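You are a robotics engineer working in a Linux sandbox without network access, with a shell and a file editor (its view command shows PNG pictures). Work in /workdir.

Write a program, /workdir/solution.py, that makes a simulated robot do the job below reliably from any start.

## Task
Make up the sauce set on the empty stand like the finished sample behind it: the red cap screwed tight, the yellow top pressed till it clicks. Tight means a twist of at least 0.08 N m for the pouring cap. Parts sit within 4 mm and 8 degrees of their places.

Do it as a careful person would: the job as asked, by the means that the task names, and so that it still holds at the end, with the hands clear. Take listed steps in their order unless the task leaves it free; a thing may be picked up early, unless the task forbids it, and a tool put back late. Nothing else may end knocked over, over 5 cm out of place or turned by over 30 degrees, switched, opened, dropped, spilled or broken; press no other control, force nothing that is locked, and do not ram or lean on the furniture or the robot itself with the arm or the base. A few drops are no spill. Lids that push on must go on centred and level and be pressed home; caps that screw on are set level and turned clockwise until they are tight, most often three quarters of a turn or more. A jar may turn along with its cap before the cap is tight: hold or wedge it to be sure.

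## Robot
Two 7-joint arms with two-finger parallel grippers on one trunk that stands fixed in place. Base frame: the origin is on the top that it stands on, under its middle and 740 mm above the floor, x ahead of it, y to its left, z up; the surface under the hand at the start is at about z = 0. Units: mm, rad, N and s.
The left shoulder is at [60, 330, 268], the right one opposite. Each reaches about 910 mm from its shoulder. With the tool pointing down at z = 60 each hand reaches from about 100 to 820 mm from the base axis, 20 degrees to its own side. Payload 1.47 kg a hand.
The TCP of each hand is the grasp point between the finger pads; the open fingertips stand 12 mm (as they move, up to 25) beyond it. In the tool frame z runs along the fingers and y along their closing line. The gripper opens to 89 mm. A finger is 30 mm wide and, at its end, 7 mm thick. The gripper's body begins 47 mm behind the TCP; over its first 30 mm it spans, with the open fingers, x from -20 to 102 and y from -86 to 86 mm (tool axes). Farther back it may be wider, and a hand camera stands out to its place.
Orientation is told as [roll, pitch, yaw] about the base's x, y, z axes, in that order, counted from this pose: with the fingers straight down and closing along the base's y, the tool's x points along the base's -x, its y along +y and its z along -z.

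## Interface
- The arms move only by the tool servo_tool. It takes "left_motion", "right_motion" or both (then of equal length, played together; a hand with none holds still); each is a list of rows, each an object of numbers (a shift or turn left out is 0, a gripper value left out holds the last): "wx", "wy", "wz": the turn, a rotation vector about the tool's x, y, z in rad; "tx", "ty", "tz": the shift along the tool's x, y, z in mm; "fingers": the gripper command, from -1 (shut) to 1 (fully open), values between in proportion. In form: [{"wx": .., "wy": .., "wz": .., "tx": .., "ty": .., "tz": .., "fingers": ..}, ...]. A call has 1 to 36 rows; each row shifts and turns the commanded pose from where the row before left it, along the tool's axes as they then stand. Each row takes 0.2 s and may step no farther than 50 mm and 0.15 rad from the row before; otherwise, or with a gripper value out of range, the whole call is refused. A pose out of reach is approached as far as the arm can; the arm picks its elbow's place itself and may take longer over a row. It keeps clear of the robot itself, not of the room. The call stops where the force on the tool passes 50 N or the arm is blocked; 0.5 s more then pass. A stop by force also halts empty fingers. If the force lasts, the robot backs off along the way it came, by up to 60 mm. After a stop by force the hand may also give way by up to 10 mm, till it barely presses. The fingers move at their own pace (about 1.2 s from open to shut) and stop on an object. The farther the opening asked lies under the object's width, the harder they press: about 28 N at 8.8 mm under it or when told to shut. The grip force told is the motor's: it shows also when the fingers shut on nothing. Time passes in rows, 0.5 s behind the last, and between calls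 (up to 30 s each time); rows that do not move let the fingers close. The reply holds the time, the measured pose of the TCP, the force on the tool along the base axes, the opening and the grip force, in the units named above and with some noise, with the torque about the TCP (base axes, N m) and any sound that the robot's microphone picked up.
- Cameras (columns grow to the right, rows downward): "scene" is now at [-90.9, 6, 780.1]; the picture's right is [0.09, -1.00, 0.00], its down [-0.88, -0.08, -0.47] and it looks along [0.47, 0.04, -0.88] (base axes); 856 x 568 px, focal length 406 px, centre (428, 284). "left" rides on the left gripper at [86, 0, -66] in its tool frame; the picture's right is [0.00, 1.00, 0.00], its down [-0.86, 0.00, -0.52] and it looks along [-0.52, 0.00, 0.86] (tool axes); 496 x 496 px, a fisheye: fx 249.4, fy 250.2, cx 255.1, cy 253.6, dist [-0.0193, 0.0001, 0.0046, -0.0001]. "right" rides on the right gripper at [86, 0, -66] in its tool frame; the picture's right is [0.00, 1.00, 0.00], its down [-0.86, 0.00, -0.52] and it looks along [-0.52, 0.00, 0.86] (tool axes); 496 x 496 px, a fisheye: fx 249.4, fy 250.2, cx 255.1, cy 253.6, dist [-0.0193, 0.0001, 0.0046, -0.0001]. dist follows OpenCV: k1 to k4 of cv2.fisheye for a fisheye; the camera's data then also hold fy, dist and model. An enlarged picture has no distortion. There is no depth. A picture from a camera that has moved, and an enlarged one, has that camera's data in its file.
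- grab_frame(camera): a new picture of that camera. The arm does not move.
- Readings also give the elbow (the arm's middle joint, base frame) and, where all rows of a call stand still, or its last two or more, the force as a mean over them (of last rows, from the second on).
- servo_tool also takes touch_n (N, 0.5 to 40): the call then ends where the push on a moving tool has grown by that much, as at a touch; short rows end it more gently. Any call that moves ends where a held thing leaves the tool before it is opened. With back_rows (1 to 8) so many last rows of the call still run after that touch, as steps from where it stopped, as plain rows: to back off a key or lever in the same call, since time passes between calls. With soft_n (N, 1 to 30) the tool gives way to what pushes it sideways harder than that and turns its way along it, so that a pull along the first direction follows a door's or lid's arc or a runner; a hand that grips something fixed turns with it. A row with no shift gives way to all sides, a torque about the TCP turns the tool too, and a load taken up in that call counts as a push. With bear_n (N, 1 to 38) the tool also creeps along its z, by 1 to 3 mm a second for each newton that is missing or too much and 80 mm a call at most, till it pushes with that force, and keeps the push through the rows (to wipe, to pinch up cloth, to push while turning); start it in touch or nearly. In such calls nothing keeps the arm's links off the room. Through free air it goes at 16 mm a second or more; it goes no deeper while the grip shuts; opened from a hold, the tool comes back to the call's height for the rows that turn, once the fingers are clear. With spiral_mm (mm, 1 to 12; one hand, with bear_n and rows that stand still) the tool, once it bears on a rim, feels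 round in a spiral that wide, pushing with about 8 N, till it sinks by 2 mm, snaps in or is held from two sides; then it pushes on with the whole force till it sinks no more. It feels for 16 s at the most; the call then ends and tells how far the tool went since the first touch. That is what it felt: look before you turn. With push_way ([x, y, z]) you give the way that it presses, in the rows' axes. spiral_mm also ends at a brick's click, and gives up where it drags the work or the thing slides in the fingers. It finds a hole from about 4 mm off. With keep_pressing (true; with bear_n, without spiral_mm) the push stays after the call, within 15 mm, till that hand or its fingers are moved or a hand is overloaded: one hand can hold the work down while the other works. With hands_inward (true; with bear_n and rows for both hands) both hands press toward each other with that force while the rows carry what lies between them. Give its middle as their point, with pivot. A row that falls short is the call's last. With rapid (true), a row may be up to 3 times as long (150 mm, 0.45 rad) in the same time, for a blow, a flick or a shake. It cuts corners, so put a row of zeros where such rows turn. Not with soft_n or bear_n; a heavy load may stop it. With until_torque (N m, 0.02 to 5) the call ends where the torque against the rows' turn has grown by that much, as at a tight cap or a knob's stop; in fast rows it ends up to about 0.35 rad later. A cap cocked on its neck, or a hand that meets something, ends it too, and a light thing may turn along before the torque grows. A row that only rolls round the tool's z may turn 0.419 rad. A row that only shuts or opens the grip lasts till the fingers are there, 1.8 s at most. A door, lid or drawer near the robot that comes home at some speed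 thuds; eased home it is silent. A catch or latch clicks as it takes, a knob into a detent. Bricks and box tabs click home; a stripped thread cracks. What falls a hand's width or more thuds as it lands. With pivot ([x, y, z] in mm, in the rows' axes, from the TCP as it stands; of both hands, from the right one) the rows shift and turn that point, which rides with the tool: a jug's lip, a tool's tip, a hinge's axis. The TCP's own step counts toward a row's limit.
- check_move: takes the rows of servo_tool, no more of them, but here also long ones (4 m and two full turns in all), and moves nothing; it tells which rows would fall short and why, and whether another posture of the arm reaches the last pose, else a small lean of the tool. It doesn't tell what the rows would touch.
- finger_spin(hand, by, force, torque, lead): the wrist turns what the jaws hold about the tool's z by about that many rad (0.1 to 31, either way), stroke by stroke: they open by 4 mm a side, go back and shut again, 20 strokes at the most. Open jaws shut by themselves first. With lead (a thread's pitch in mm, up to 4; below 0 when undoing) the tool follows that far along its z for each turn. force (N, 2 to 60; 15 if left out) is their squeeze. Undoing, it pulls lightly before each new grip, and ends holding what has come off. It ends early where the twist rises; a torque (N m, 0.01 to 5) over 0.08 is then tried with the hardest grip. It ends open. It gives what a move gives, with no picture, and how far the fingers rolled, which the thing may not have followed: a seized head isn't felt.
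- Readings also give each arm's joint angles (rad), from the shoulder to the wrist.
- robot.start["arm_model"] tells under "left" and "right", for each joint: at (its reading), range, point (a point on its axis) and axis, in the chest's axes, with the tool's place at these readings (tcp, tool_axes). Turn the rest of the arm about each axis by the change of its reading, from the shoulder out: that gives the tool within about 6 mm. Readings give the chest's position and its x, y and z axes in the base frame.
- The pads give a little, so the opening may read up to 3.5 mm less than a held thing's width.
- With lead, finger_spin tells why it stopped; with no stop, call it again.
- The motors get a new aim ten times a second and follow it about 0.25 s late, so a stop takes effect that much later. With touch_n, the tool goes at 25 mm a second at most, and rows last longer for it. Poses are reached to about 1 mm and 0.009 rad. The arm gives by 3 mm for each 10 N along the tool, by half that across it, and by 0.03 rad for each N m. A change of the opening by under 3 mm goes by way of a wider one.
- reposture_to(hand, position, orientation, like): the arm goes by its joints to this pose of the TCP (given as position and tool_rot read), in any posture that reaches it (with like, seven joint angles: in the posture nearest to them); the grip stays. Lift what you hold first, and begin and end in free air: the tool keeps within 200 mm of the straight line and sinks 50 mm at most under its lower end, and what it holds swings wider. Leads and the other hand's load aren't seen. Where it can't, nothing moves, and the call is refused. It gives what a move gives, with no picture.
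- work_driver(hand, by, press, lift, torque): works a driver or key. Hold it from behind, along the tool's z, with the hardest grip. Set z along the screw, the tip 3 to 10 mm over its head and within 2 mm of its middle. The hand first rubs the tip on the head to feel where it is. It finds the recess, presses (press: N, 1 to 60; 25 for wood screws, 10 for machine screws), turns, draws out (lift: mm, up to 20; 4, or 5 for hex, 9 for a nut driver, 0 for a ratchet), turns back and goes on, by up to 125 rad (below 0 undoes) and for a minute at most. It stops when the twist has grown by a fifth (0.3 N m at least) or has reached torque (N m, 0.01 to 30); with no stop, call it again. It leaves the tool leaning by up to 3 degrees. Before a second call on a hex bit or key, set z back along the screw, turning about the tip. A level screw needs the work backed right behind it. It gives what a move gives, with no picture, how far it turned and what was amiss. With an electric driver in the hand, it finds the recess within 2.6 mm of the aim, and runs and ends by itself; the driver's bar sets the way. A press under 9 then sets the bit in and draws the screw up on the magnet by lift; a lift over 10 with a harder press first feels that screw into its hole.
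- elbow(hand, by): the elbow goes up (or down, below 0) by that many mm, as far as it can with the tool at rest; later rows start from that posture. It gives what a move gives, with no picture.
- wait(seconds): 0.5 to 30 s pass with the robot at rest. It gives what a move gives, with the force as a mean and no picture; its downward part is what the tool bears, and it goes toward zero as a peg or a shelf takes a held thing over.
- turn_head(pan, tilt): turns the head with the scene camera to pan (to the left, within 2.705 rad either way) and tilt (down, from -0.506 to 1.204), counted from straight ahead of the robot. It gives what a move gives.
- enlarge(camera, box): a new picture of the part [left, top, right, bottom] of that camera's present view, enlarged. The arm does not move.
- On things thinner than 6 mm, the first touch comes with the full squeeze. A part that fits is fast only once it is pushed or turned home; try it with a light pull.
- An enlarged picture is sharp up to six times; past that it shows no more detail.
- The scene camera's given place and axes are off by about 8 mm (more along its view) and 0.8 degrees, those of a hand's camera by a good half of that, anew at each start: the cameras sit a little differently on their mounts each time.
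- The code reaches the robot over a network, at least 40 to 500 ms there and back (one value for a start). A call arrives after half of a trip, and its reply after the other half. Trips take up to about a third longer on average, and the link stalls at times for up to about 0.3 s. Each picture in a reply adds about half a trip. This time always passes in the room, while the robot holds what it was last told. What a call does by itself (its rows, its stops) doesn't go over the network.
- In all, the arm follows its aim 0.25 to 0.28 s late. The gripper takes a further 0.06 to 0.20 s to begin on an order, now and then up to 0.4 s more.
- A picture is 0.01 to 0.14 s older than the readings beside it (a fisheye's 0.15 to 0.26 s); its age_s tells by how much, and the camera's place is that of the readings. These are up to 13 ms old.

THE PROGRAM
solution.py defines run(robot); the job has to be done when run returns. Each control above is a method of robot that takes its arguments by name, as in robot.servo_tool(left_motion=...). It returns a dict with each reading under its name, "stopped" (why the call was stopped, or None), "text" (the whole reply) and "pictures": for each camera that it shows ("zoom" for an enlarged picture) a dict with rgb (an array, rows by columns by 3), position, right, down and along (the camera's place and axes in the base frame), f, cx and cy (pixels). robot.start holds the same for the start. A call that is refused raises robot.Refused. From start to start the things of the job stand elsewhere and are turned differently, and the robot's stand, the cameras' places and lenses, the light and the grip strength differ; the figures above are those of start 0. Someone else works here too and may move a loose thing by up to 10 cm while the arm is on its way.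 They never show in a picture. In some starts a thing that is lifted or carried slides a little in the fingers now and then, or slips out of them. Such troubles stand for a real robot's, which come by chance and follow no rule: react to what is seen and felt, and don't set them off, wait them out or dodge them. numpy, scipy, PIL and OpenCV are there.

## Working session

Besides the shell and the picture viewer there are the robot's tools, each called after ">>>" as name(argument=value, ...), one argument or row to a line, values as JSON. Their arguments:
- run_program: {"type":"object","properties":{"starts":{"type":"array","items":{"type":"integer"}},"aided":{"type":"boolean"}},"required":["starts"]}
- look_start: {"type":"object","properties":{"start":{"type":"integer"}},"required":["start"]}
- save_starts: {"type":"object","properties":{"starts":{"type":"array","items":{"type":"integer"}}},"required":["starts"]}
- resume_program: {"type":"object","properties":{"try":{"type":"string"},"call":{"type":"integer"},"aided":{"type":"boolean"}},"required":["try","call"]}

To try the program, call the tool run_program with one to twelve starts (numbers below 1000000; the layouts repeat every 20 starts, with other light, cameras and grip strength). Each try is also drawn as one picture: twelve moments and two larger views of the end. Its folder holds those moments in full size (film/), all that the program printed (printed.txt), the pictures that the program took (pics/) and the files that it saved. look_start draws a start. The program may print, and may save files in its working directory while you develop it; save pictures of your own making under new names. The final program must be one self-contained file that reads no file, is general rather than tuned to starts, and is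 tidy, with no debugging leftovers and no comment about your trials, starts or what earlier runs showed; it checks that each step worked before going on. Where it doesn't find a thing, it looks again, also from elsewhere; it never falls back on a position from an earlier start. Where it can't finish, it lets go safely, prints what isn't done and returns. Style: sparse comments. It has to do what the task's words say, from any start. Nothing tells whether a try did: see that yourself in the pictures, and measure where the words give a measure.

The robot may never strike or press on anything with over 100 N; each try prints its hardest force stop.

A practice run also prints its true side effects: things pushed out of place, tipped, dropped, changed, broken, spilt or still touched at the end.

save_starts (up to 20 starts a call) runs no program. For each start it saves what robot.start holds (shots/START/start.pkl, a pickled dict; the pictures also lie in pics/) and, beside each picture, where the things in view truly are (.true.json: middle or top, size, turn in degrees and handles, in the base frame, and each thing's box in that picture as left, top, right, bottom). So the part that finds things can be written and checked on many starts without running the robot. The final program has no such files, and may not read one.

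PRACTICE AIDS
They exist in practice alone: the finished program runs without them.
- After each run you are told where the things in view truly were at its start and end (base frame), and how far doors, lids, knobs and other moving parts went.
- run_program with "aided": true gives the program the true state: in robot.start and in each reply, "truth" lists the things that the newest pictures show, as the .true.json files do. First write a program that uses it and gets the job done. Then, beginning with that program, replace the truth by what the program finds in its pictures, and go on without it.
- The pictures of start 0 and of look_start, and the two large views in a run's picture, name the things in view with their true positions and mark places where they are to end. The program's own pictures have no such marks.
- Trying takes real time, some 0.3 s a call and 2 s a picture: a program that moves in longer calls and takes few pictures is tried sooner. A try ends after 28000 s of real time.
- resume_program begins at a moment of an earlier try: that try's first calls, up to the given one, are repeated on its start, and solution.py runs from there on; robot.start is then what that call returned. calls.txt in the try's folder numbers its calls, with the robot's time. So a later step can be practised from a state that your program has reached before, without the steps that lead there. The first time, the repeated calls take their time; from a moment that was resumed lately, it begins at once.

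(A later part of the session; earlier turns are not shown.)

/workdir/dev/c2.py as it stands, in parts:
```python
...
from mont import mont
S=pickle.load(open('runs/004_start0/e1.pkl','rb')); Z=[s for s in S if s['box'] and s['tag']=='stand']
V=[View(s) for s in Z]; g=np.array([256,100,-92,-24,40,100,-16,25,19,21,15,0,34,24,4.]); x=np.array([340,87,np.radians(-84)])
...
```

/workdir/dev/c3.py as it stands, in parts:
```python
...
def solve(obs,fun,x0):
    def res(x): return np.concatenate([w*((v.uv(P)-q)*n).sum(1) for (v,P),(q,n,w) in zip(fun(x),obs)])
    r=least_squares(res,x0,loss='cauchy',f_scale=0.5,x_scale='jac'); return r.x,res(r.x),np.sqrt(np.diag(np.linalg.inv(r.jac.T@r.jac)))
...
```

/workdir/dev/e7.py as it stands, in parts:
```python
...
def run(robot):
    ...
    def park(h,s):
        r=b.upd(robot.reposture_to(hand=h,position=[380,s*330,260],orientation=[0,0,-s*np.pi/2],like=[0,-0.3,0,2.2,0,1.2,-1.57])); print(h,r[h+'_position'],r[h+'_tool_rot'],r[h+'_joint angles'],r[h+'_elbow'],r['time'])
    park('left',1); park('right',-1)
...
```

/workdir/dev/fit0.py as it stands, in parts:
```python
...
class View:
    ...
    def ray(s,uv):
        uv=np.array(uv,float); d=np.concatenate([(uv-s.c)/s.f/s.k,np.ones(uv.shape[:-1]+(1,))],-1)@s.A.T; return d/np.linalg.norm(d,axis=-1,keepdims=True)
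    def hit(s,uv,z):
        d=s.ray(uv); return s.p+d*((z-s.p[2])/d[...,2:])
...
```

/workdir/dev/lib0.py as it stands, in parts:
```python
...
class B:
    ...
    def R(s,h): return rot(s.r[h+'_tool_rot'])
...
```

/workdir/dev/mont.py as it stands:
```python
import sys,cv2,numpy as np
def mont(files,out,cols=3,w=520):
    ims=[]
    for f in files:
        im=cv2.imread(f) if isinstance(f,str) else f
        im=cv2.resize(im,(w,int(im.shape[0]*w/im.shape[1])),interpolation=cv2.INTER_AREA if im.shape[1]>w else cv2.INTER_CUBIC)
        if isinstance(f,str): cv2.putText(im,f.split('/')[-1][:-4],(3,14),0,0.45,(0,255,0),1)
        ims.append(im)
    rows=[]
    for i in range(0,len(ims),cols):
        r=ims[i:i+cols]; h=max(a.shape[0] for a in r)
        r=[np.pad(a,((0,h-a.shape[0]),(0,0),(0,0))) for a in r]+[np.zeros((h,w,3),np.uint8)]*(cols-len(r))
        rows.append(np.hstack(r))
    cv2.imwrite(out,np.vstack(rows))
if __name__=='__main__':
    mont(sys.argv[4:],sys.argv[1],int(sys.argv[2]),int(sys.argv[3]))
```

View /workdir/start0/pics/000_scene.png

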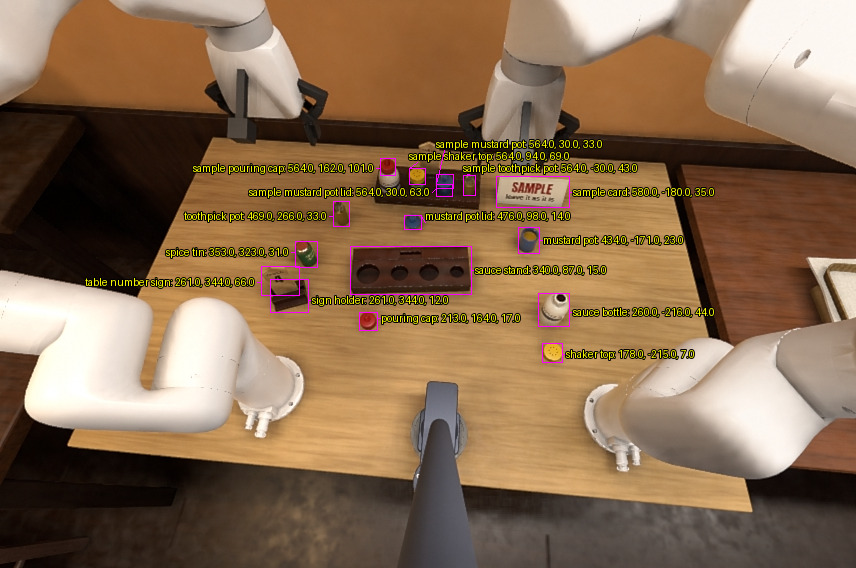

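```bash
cd /workdir && sed -i 's/like=\[0,-0.3,0,2.2,0,1.2,-1.57\]/like=[0,-0.54,0,2.44,0,1.23,1.57]/' dev/e7.py && cat dev/lib0.py dev/e7.py > solution.py && python -c "
import pickle
s=pickle.load(open('shots/5/start.pkl','rb'))
print(s.keys()); print(s['arm_model'])"
```

```text
dict_keys(['stopped', 'text', 'time', 'left_position', 'left_tool_rot', 'left_contact_force', 'left_torque', 'left_opening', 'left_grip_force', 'left_joint angles', 'left_elbow', 'right_position', 'right_tool_rot', 'right_contact_force', 'right_torque', 'right_opening', 'right_grip_force', 'right_joint angles', 'right_elbow', 'chest position', 'chest axes', 'head pan, tilt', 'pictures', 'arm_model'])
{'left': {'at': [0.68714, -0.28938, -0.25744, 2.1019, -0.07505, 1.32087, -2.68309], 'range': [[-3.05433, 3.05433], [-2.02458, 2.05949], [-3.05433, 3.05433], [-0.05236, 3.15905], [-3.05433, 3.05433], [-1.65806, 3.10669], [-3.05433, 3.05433]], 'point': [[60.0, 330.0, 0.0], [60.0, 330.0, 0.0], [-4.6, 383.0, 280.8], [41.4, 362.5, 295.3], [358.7, 212.4, 285.5], [358.7, 212.4, 285.5], [426.9, 178.7, 188.5]], 'axis': [[0.0, 0.0, -1.0], [0.6343, 0.7731, 0.0], [0.2206, -0.181, -0.9584], [0.4247, 0.9024, -0.0727], [-0.8688, 0.4288, 0.2474], [0.4426, 0.8967, 0.0], [0.0, 0.0, 1.0]], 'slides': [False, False, False, False, False, False, False], 'tcp': [426.9, 178.7, 38.7], 'tool_axes': [[-1.0, 0.0, 0.0], [0.0, 1.0, 0.0], [0.0, 0.0, -1.0]]}, 'right': {'at': [0.87336, -0.30334, -0.21153, 2.0101, -0.06336, 1.4289, -2.46144], 'range': [[-3.05433, 3.05433], [-2.02458, 2.05949], [-3.05433, 3.05433], [-0.05236, 3.15905], [-3.05433, 3.05433], [-1.65806, 3.10669], [-3.05433, 3.05433]], 'point': [[60.0, -330.0, 0.0], [60.0, -330.0, 0.0], [3.8, -397.1, 279.7], [43.7, -366.6, 295.0], [318.9, -150.3, 323.1], [318.9, -150.3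, 323.1], [378.0, -102.5, 226.1]], 'axis': [[0.0, 0.0, 1.0], [-0.7665, 0.6423, 0.0], [-0.1919, -0.229, 0.9543], [-0.6207, 0.7815, 0.0627], [0.7696, 0.6226, -0.1415], [-0.629, 0.7774, 0.0], [0.0, -0.0001, -1.0]], 'slides': [False, False, False, False, False, False, False], 'tcp': [378.0, -102.5, 76.3], 'tool_axes': [[-1.0, 0.0, 0.0], [0.0, 1.0, -0.0001], [0.0, -0.0001, -1.0]]}}
```

>>> run_program(
  starts=[5],
  aided=true,
)

```text
start 5: the program ran to its end; ended at 83 s after 193 calls; force stops 0; side effects: none; picture: runs/013_start5/film.png
truly, at the start (base frame, mm): sauce stand middle [300.0, -70.0, 15.0], turned 171.0 degrees; sauce bottle middle [72.0, -208.0, 44.0], turned 79.0 degrees; spice tin middle [206.0, 297.0, 31.0], turned -126.0 degrees; mustard pot middle [343.0, -283.0, 23.0], turned 106.0 degrees; toothpick pot middle [394.0, 61.0, 33.0], turned -68.0 degrees; table number sign middle [290.0, 209.0, 66.0], turned -77.0 degrees; mustard pot lid middle [296.0, 86.0, 14.0], turned 59.0 degrees; pouring cap middle [90.0, 25.0, 17.0], turned -52.0 degrees; shaker top middle [321.0, -202.0, 7.0], turned -157.0 degrees; sample pouring cap middle [514.0, 62.0, 101.0], turned -90.0 degrees; sample sauce bottle middle [514.0, 62.0, 54.0], turned -90.0 degrees; sample shaker top middle [514.0, -6.0, 69.0], turned 0.0 degrees; sample mustard pot lid middle [514.0, -70.0, 63.0], turned -90.0 degrees; sign holder middle [290.0, 209.0, 12.0], turned -77.0 degrees; sample toothpick pot middle [514.0, -130.0, 43.0], turned -90.0 degrees; sample spice tin middle [514.0, -6.0, 41.0], turned 0.0 degrees
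truly, at the end (base frame, mm): sauce stand middle [300.0, -70.0, 15.0], turned 171.0 degrees; sauce bottle middle [72.0, -208.0, 44.0], turned 79.0 degrees; spice tin middle [206.0, 297.0, 31.0], turned -126.0 degrees; mustard pot middle [343.0, -283.0, 23.0], turned 106.0 degrees; toothpick pot middle [394.0, 61.0, 33.0], turned -68.0 degrees; table number sign middle [290.0, 209.0, 66.0], turned -77.0 degrees; mustard pot lid middle [296.0, 86.0, 14.0], turned 59.0 degrees; pouring cap middle [90.0, 25.0, 17.0], turned -52.0 degrees; shaker top middle [321.0, -202.0, 7.0], turned -157.0 degrees; sample pouring cap middle [514.0, 62.0, 101.0], turned -90.0 degrees; sample shaker top middle [514.0, -6.0, 69.0], turned 0.0 degrees; sample mustard pot lid middle [514.0, -70.0, 63.0], turned -90.0 degrees; sample spice tin middle [514.0, -6.0, 41.0], turned 0.0 degrees; sample sauce bottle middle [514.0, 62.0, 54.0], turned -90.0 degrees; sample mustard pot middle [514.0, -70.0, 33.0], turned -90.0 degrees; sample table number sign middle [564.0, -30.0, 68.0], turned -90.0 degrees
 4:   body;  | 135 4:   body; 
right (72, -208) 0  | -180 3:   body;  | -135 3:   body;  | -90 3:   body;  | -45 3:   body;  | 0 3:   body;  | 45 3:   body;  | 90 3:   body;  | 135 3:   body; 
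right (72, -208) -0.3  | -180 3:   body;  | -135 3:   body;  | -90 3:   body;  | -45 3:   body;  | 0 3:   body;  | 45 OK | 90 OK | 135 OK
right (72, -208) 0.3  | -180 3:   body;  | -135 3:   body;  | -90 3:   body;  | -45 4: joint 4, 7 at its end (1 is at the shoulder); | 0 3:   body;  | 45 3:   body;  | 90 3:   body;  | 135 3:   body; 
left (72, -208) 0  | -180 3:  the other arm;  15 | -135 3:  the other arm;  15 | -90 3:  the other arm;  13 | -45 3:  the other arm;  12 | 0 3:  the other arm;  10 | 45 3:  the other arm;  10 | 90 3:  the other arm;  13 | 135 3:  the other arm;  12
left (72, -208) -0.3  | -180 3:  the other arm;  16 | -135 3:  the other arm;  15 | -90 3:  the other arm;  13 | -45 3:  the other arm;  12 | 0 3:  the other arm;  87 | 45 3:  the other arm;  85 | 90 3:  the other arm;  12 | 135 3:  the other arm;  13
left (72, -208) 0.3  | -180 3:  the other arm;  14 | -135 3:  the other arm;  14 | -90 3:  the other arm;  12 | -45 3:  the other arm;  13 | 0 3:  the other arm;  11 | 45 3:  the other arm;  11 | 90 3:  the other arm;  13 | 135 3:  the other arm;  12
right (74, -111) 0  | -180 OK | -135 OK | -90 OK | -45 OK | 0 OK | 45 OK | 90 OK | 135 OK
right (74, -111) -0.3  | -180 OK | -135 4:   body;  | -90 3:   body;  | -45 4:   body;  | 0 OK | 45 OK | 90 OK | 135 3:   body; 
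right (74, -111) 0.3  | -180 OK | -135 OK | -90 OK | -45 OK | 0 OK | 45 4:   body;  | 90 4: joint 2, 4 at its end (1 is at the shoulder); | 135 OK
right (88, -39) 0  | -180 OK | -135 4:   body;  | -90 4:   body;  | -45 OK | 0 OK | 45 4:   body;  | 90 4:   body;  | 135 OK
right (88, -39) -0.3  | -180 4:   body;  | -135 4:   body;  | -90 4:   body;  | -45 OK | 0 OK | 45 4:   body;  | 90 4:   body;  | 135 4:   body; 
right (88, -39) 0.3  | -180 OK | -135 4:   body;  | -90 4:   body;  | -45 OK | 0 OK | 45 4:   body;  | 90 4:   body;  | 135 OK
left (157, 405) 0  | -180 3:   body;  | -135 3:   body;  | -90 3:   body;  | -45 3:   body;  | 0 3:   body;  | 45 3:   body;  | 90 3:   body;  | 135 3:   body; 
left (157, 405) -0.3  | -180 3:   body;  | -135 3:   body;  | -90 3:   body;  | -45 3:   body;  | 0 OK | 45 OK | 90 OK | 135 3:   body; 
left (157, 405) 0.3  | -180 3:   body;  | -135 3:   body;  | -90 OK | -45 3:   body;  | 0 3:   body;  | 45 3:   body;  | 90 3:   body;  | 135 3:   body;
```

```bash
cd /workdir && cat runs/013_start5/printed.txt; ls runs/013_start5 runs/013_start5/pics; python dev/mont.py dev/m.png 3 496 runs/013_start5/pics/*zoom*.png
```

```text
left [379.5, 330.0, 260.2] [0.0, -0.003, -1.574] [-0.021, -0.539, 0.014, 2.445, 0.012, 1.236, 1.555] [-46.1, 326.0, 545.6] 5.6
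right [380.1, -330.0, 259.7] [0.002, 0.004, 1.572] [-0.038, -0.536, 0.035, 2.443, 0.016, 1.236, 1.555] [-46.9, -327.2, 546.6] 10.9
left (90, 25) 0  | -180 3:   body;  | -135 OK | -90 4:   body;  | -45 4:   body;  | 0 OK | 45 OK | 90 4:   body;  | 135 4:   body; 
left (90, 25) -0.3  | -180 3:   body;  | -135 OK | -90 4:   body;  | -45 4:   body;  | 0 OK | 45 OK | 90 4:   body;  | 135 4:   body; 
left (90, 25) 0.3  | -180 OK | -135 OK | -90 4:   body;  | -45 4:   body;  | 0 4:   body;  | 45 OK | 90 4:   body;  | 135 4:   body; 
right (90, 25) 0  | -180 3:   body;  | -135 OK | -90 4:   body;  | -45 4:   body;  | 0 OK | 45 OK | 90 4:   body;  | 135 4:   body; 
right (90, 25) -0.3  | -180 3:   body;  | -135 OK | -90 4:   body;  | -45 4:   body;  | 0 OK | 45 OK | 90 4:   body;  | 135 4:   body; 
right (90, 25) 0.3  | -180 OK | -135 OK | -90 4:   body;  | -45 4:   body;  | 0 4:   body;  | 45 4:   body;  | 90 4:   body;  | 135 4:   body; 
right (72, -208) 0  | -180 3:   body;  | -135 3:   body;  | -90 3:   body;  | -45 3:   body;  | 0 3:   body;  | 45 3:   body;  | 90 3:   body;  | 135 3:   body; 
right (72, -208) -0.3  | -180 3:   body;  | -135 3:   body;  | -90 3:   body;  | -45 3:   body;  | 0 3:   body;  | 45 OK | 90 OK | 135 OK
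right (72, -208) 0.3  | -180 3:   body;  | -135 3:   body;  | -90 3:   body;  | -45 4: joint 4, 7 at its end (1 is at the shoulder); | 0 3:   body;  | 45 3:   body;  | 90 3:   body;  | 135 3:   body; 
left (72, -208) 0  | -180 3:  the other arm;  15 | -135 3:  the other arm;  15 | -90 3:  the other arm;  13 | -45 3:  the other arm;  12 | 0 3:  the other arm;  10 | 45 3:  the other arm;  10 | 90 3:  the other arm;  13 | 135 3:  the other arm;  12
left (72, -208) -0.3  | -180 3:  the other arm;  16 | -135 3:  the other arm;  15 | -90 3:  the other arm;  13 | -45 3:  the other arm;  12 | 0 3:  the other arm;  87 | 45 3:  the other arm;  85 | 90 3:  the other arm;  12 | 135 3:  the other arm;  13
left (72, -208) 0.3  | -180 3:  the other arm;  14 | -135 3:  the other arm;  14 | -90 3:  the other arm;  12 | -45 3:  the other arm;  13 | 0 3:  the other arm;  11 | 45 3:  the other arm;  11 | 90 3:  the other arm;  13 | 135 3:  the other arm;  12
right (74, -111) 0  | -180 OK | -135 OK | -90 OK | -45 OK | 0 OK | 45 OK | 90 OK | 135 OK
right (74, -111) -0.3  | -180 OK | -135 4:   body;  | -90 3:   body;  | -45 4:   body;  | 0 OK | 45 OK | 90 OK | 135 3:   body; 
right (74, -111) 0.3  | -180 OK | -135 OK | -90 OK | -45 OK | 0 OK | 45 4:   body;  | 90 4: joint 2, 4 at its end (1 is at the shoulder); | 135 OK
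right (88, -39) 0  | -180 OK | -135 4:   body;  | -90 4:   body;  | -45 OK | 0 OK | 45 4:   body;  | 90 4:   body;  | 135 OK
right (88, -39) -0.3  | -180 4:   body;  | -135 4:   body;  | -90 4:   body;  | -45 OK | 0 OK | 45 4:   body;  | 90 4:   body;  | 135 4:   body; 
right (88, -39) 0.3  | -180 OK | -135 4:   body;  | -90 4:   body;  | -45 OK | 0 OK | 45 4:   body;  | 90 4:   body;  | 135 OK
left (157, 405) 0  | -180 3:   body;  | -135 3:   body;  | -90 3:   body;  | -45 3:   body;  | 0 3:   body;  | 45 3:   body;  | 90 3:   body;  | 135 3:   body; 
left (157, 405) -0.3  | -180 3:   body;  | -135 3:   body;  | -90 3:   body;  | -45 3:   body;  | 0 OK | 45 OK | 90 OK | 135 3:   body; 
left (157, 405) 0.3  | -180 3:   body;  | -135 3:   body;  | -90 OK | -45 3:   body;  | 0 3:   body;  | 45 3:   body;  | 90 3:   body;  | 135 3:   body; 
runs/013_start5:
calls.txt
e7.pkl
film
film.png
pics
printed.txt
solution.py

runs/013_start5/pics:
000_left.json
000_left.png
000_right.json
000_right.png
000_scene.json
000_scene.png
005_scene.json
005_scene.png
186_zoom.json
186_zoom.png
190_zoom.json
190_zoom.png
193_zoom.json
193_zoom.png
201_zoom.json
201_zoom.png
206_zoom.json
206_zoom.png
```

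View /workdir/dev/m.png

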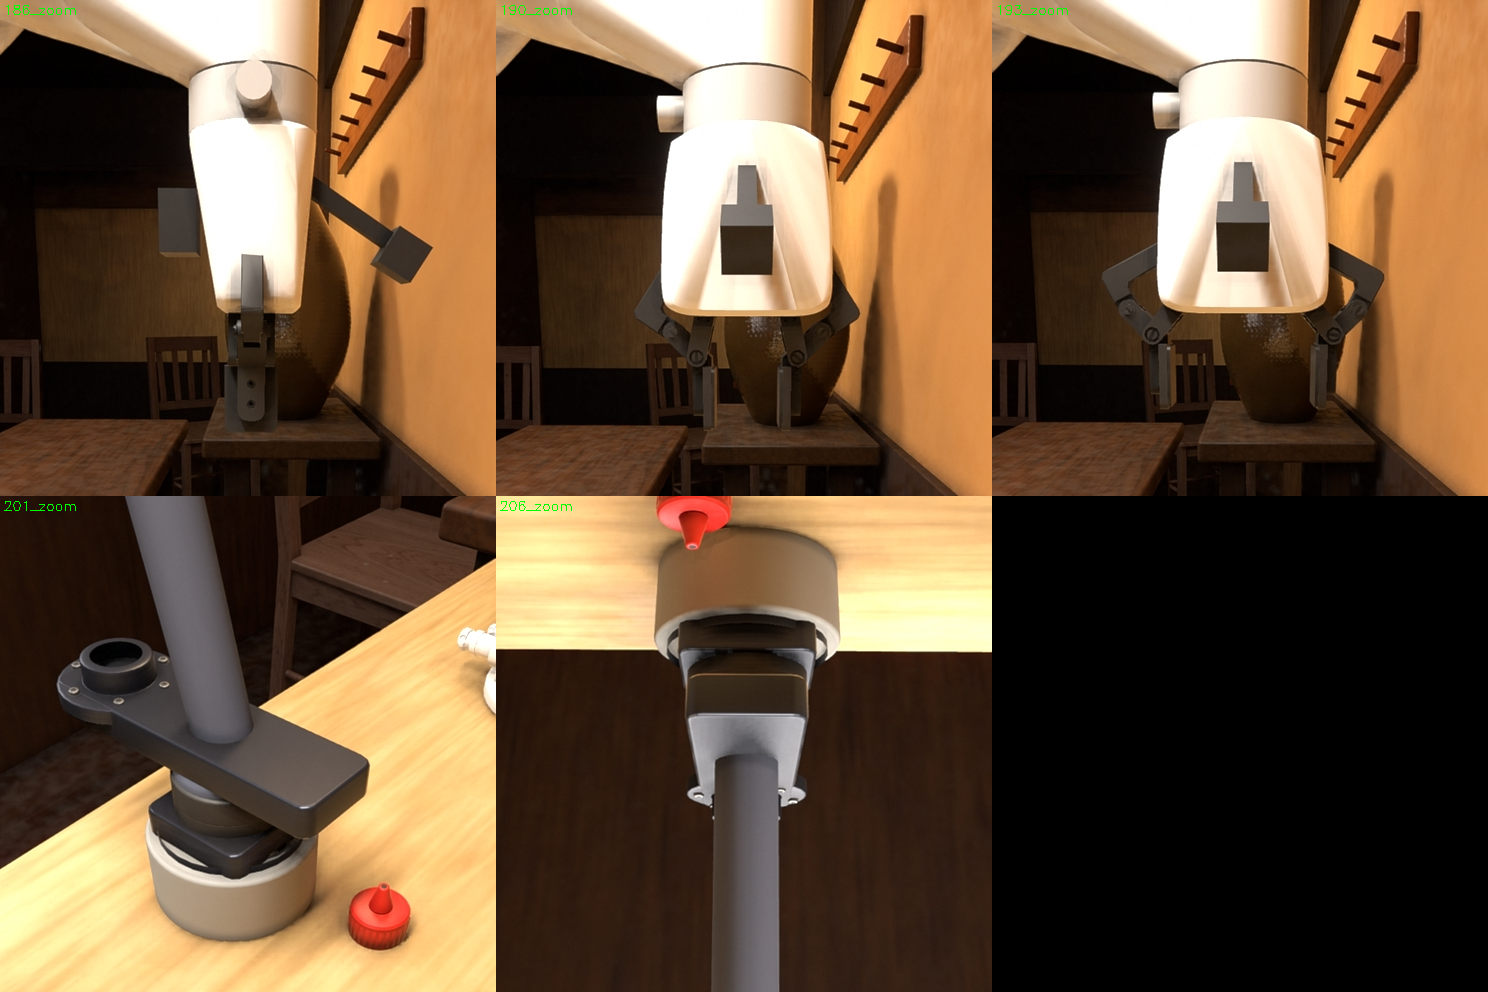

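```bash
cd /workdir && cat > dev/g1.py <<'E'
import sys; sys.path.insert(0,'dev')
from fit0 import *
from mont import mont
S=pickle.load(open('runs/013_start5/e7.pkl','rb'))
G=[s for s in S if s['tag']=='g']; out=[]
for s,ax in zip(G,(0,1,1)):
    v=View(s); p,R,o=s['other']
    a=np.arange(-130,130,.33); z=np.arange(-230,40,.33); A,Z=np.meshgrid(a,z)
    P=p+A[...,None]*R[:,ax]+Z[...,None]*R[:,2]
    q=v.uv(P).astype(np.float32); im=cv2.remap((255*(s['rgb'][:,:,::-1]/255.)**0.6).astype(np.uint8),q[...,0],q[...,1],cv2.INTER_CUBIC)
    for t in range(-120,130,20):
        x=int((t+130)/.33); im[::3,x]=(0,255,0); cv2.putText(im,str(t),(x+2,12),0,.4,(0,255,0))
    for t in range(-220,40,20):
        y=int((t+230)/.33); im[y,::3]=(0,255,0); cv2.putText(im,str(t),(2,y-2),0,.4,(0,255,0))
    out.append(im); print(v.p,p)
cv2.imwrite('dev/m.png',np.hstack([out[0],out[2]]))
M=[View(s) for s in S if s['tag']=='mast']
def tri(a,b):
    A=0;B=0
    for v,uv in zip(M,(a,b)):
        d=v.ray(uv); Q=np.eye(3)-np.outer(d,d); A=A+Q; B=B+Q@v.p
    return np.linalg.solve(A,B)
print('plate top corners',tri((312,812-496),(803-496,716-496)),tri((368,760-496),(690-496,716-496)))
print('plate top corners swapped',tri((312,812-496),(690-496,716-496)),tri((368,760-496),(803-496,716-496)))
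print('cap tip',tri((384,886-496),(692-496,546-496)))
for uv in ((150,900-496),(314,895-496),(235,940-496)): print(M[0].hit(uv,0))
print(M[1].hit((746-496,529-496),0))
E
python dev/g1.py
```

```text
[ 401.  -291.1  311. ] [401.8 100.8 258.2]
[ 401.1 -291.1  311. ] [399.9  99.7 260.4]
[ 401.1 -291.1  311. ] [399.9  99.8 260.3]
plate top corners [ 71.87 -21.54 103.35] [ 68.08  26.9  102.72]
plate top corners swapped [44.39 20.2  82.49] [ 93.57 -14.6  121.42]
cap tip [87.82 27.8  30.29]
[-34.18 -37.82   0.  ]
[40.16 29.74  0.  ]
[ 27.54 -28.97   0.  ]
[59.32 -0.05  0.  ]
```

View /workdir/dev/m.png

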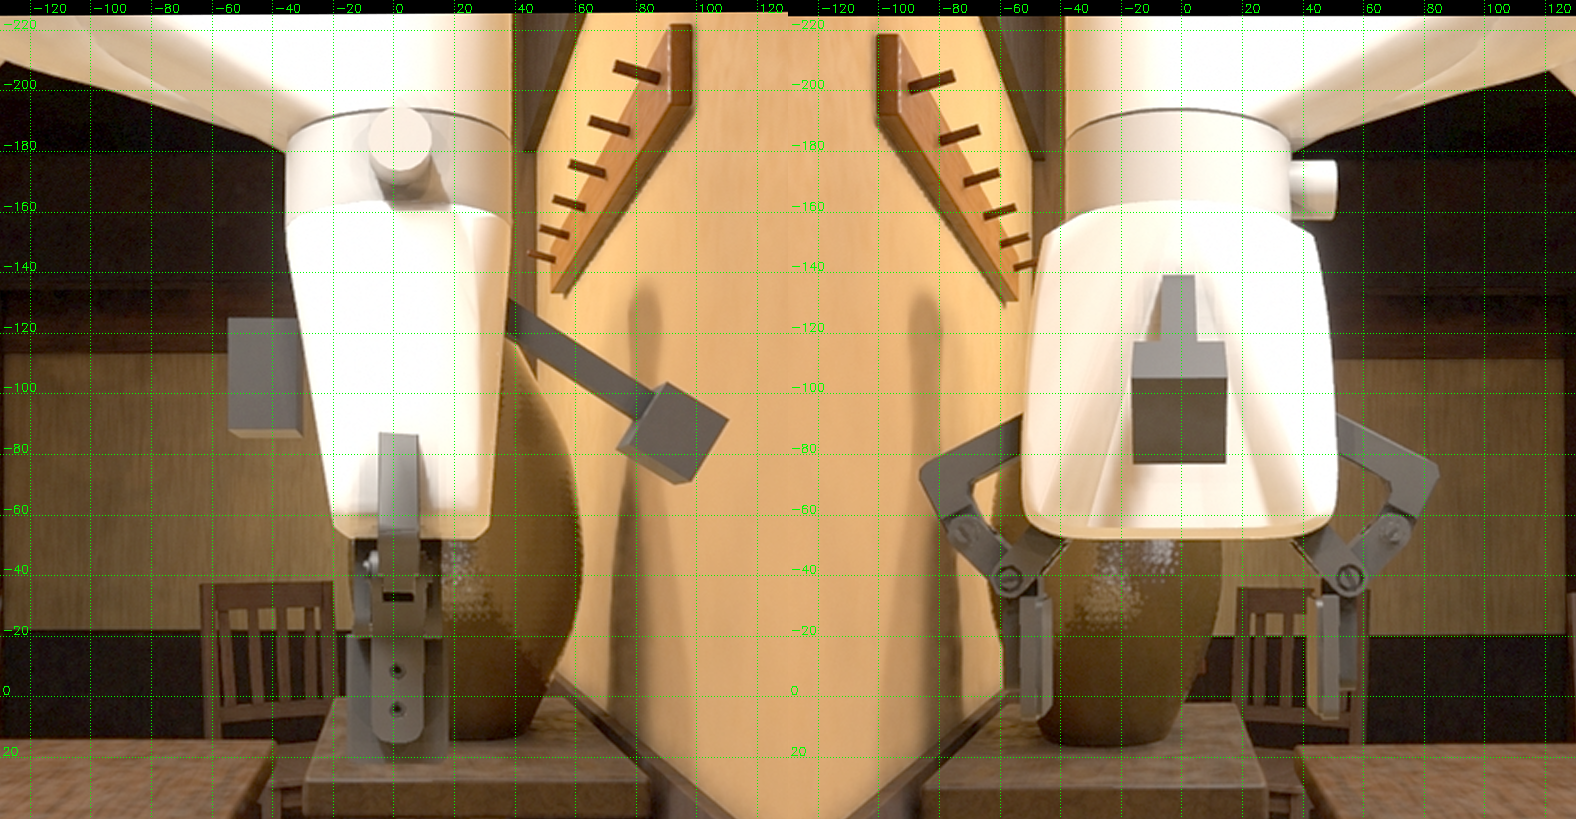

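```bash
cd /workdir && cat > dev/v1.py <<'E'
import sys; sys.path.insert(0,'dev')
from fit0 import *
from mont import mont
S=pickle.load(open('runs/004_start0/e1.pkl','rb'))
for i,s in enumerate(S): print(i,s['hand'],s['tag'],s['box'],np.round(s['position']),round(s['f']))
Z=[s for s in S if s['box'] and s['tag']!='stand']
ims=[]
for s in Z:
    im=s['rgb'][:,:,::-1].copy(); cv2.putText(im,str([i for i,t in enumerate(S) if t is s][0]),(5,25),0,.8,(0,255,0),2); ims.append(im)
mont(ims,'dev/m.png',6,300)
E
python dev/v1.py
```

```text
0 right stand [143, 141, 367, 365] [192. 113. 264.] 471
1 right stand None [192. 113. 264.] 249
2 right stand [142, 141, 366, 365] [314. 234. 264.] 471
3 right stand None [314. 234. 264.] 249
4 right stand [142, 142, 366, 365] [481. 139. 264.] 472
5 right stand None [481. 139. 264.] 249
6 right stand [142, 141, 366, 365] [367. -61. 263.] 471
7 right stand None [367. -61. 263.] 249
8 right stand [146, 144, 364, 362] [341. 130. 311.] 488
9 right stand None [341. 130. 311.] 249
10 right sauce bottle [190, 189, 320, 319] [259. -97. 242.] 905
11 right sauce bottle [189, 187, 319, 317] [ 320. -318.  242.] 905
12 right shaker top [189, 189, 319, 319] [179. -96. 204.] 905
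13 right shaker top [189, 187, 319, 318] [ 238. -318.  204.] 900
14 right mustard pot [190, 187, 320, 318] [434. -51. 220.] 901
15 right mustard pot [188, 188, 319, 318] [ 494. -274.  220.] 898
16 left stand [142, 142, 366, 366] [192.  62. 263.] 471
17 left stand None [192.  62. 263.] 249
18 left stand [142, 141, 366, 365] [314. -62. 263.] 471
19 left stand None [314. -62. 263.] 249
20 left stand [143, 141, 366, 365] [481.  36. 264.] 473
21 left stand None [481.  36. 264.] 249
22 left stand [144, 142, 368, 366] [366. 235. 264.] 471
23 left stand None [366. 235. 264.] 249
24 left pouring cap [211, 210, 297, 296] [127.  60. 239.] 1407
25 left pouring cap [212, 212, 299, 298] [340. 209. 239.] 1390
26 left mustard pot lid [212, 210, 298, 296] [390.  -7. 236.] 1407
27 left mustard pot lid [211, 210, 297, 296] [603. 145. 236.] 1407
28 left toothpick pot [211, 210, 298, 296] [383. 161. 255.] 1390
29 left toothpick pot [212, 210, 298, 297] [595. 310. 256.] 1397
30 left spice tin [212, 210, 298, 297] [266. 219. 254.] 1397
31 left spice tin [212, 209, 298, 296] [480. 368. 254.] 1397
32 left table number sign [182, 181, 326, 326] [174. 240. 288.] 804
33 left table number sign [182, 182, 326, 325] [389. 389. 289.] 808
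34 left sample [174, 172, 337, 334] [346. 120. 133.] 701
35 left sample [173, 171, 336, 334] [348. -19. 125.] 700
36 left sample [173, 171, 337, 334] [397.  49. 143.] 695
```

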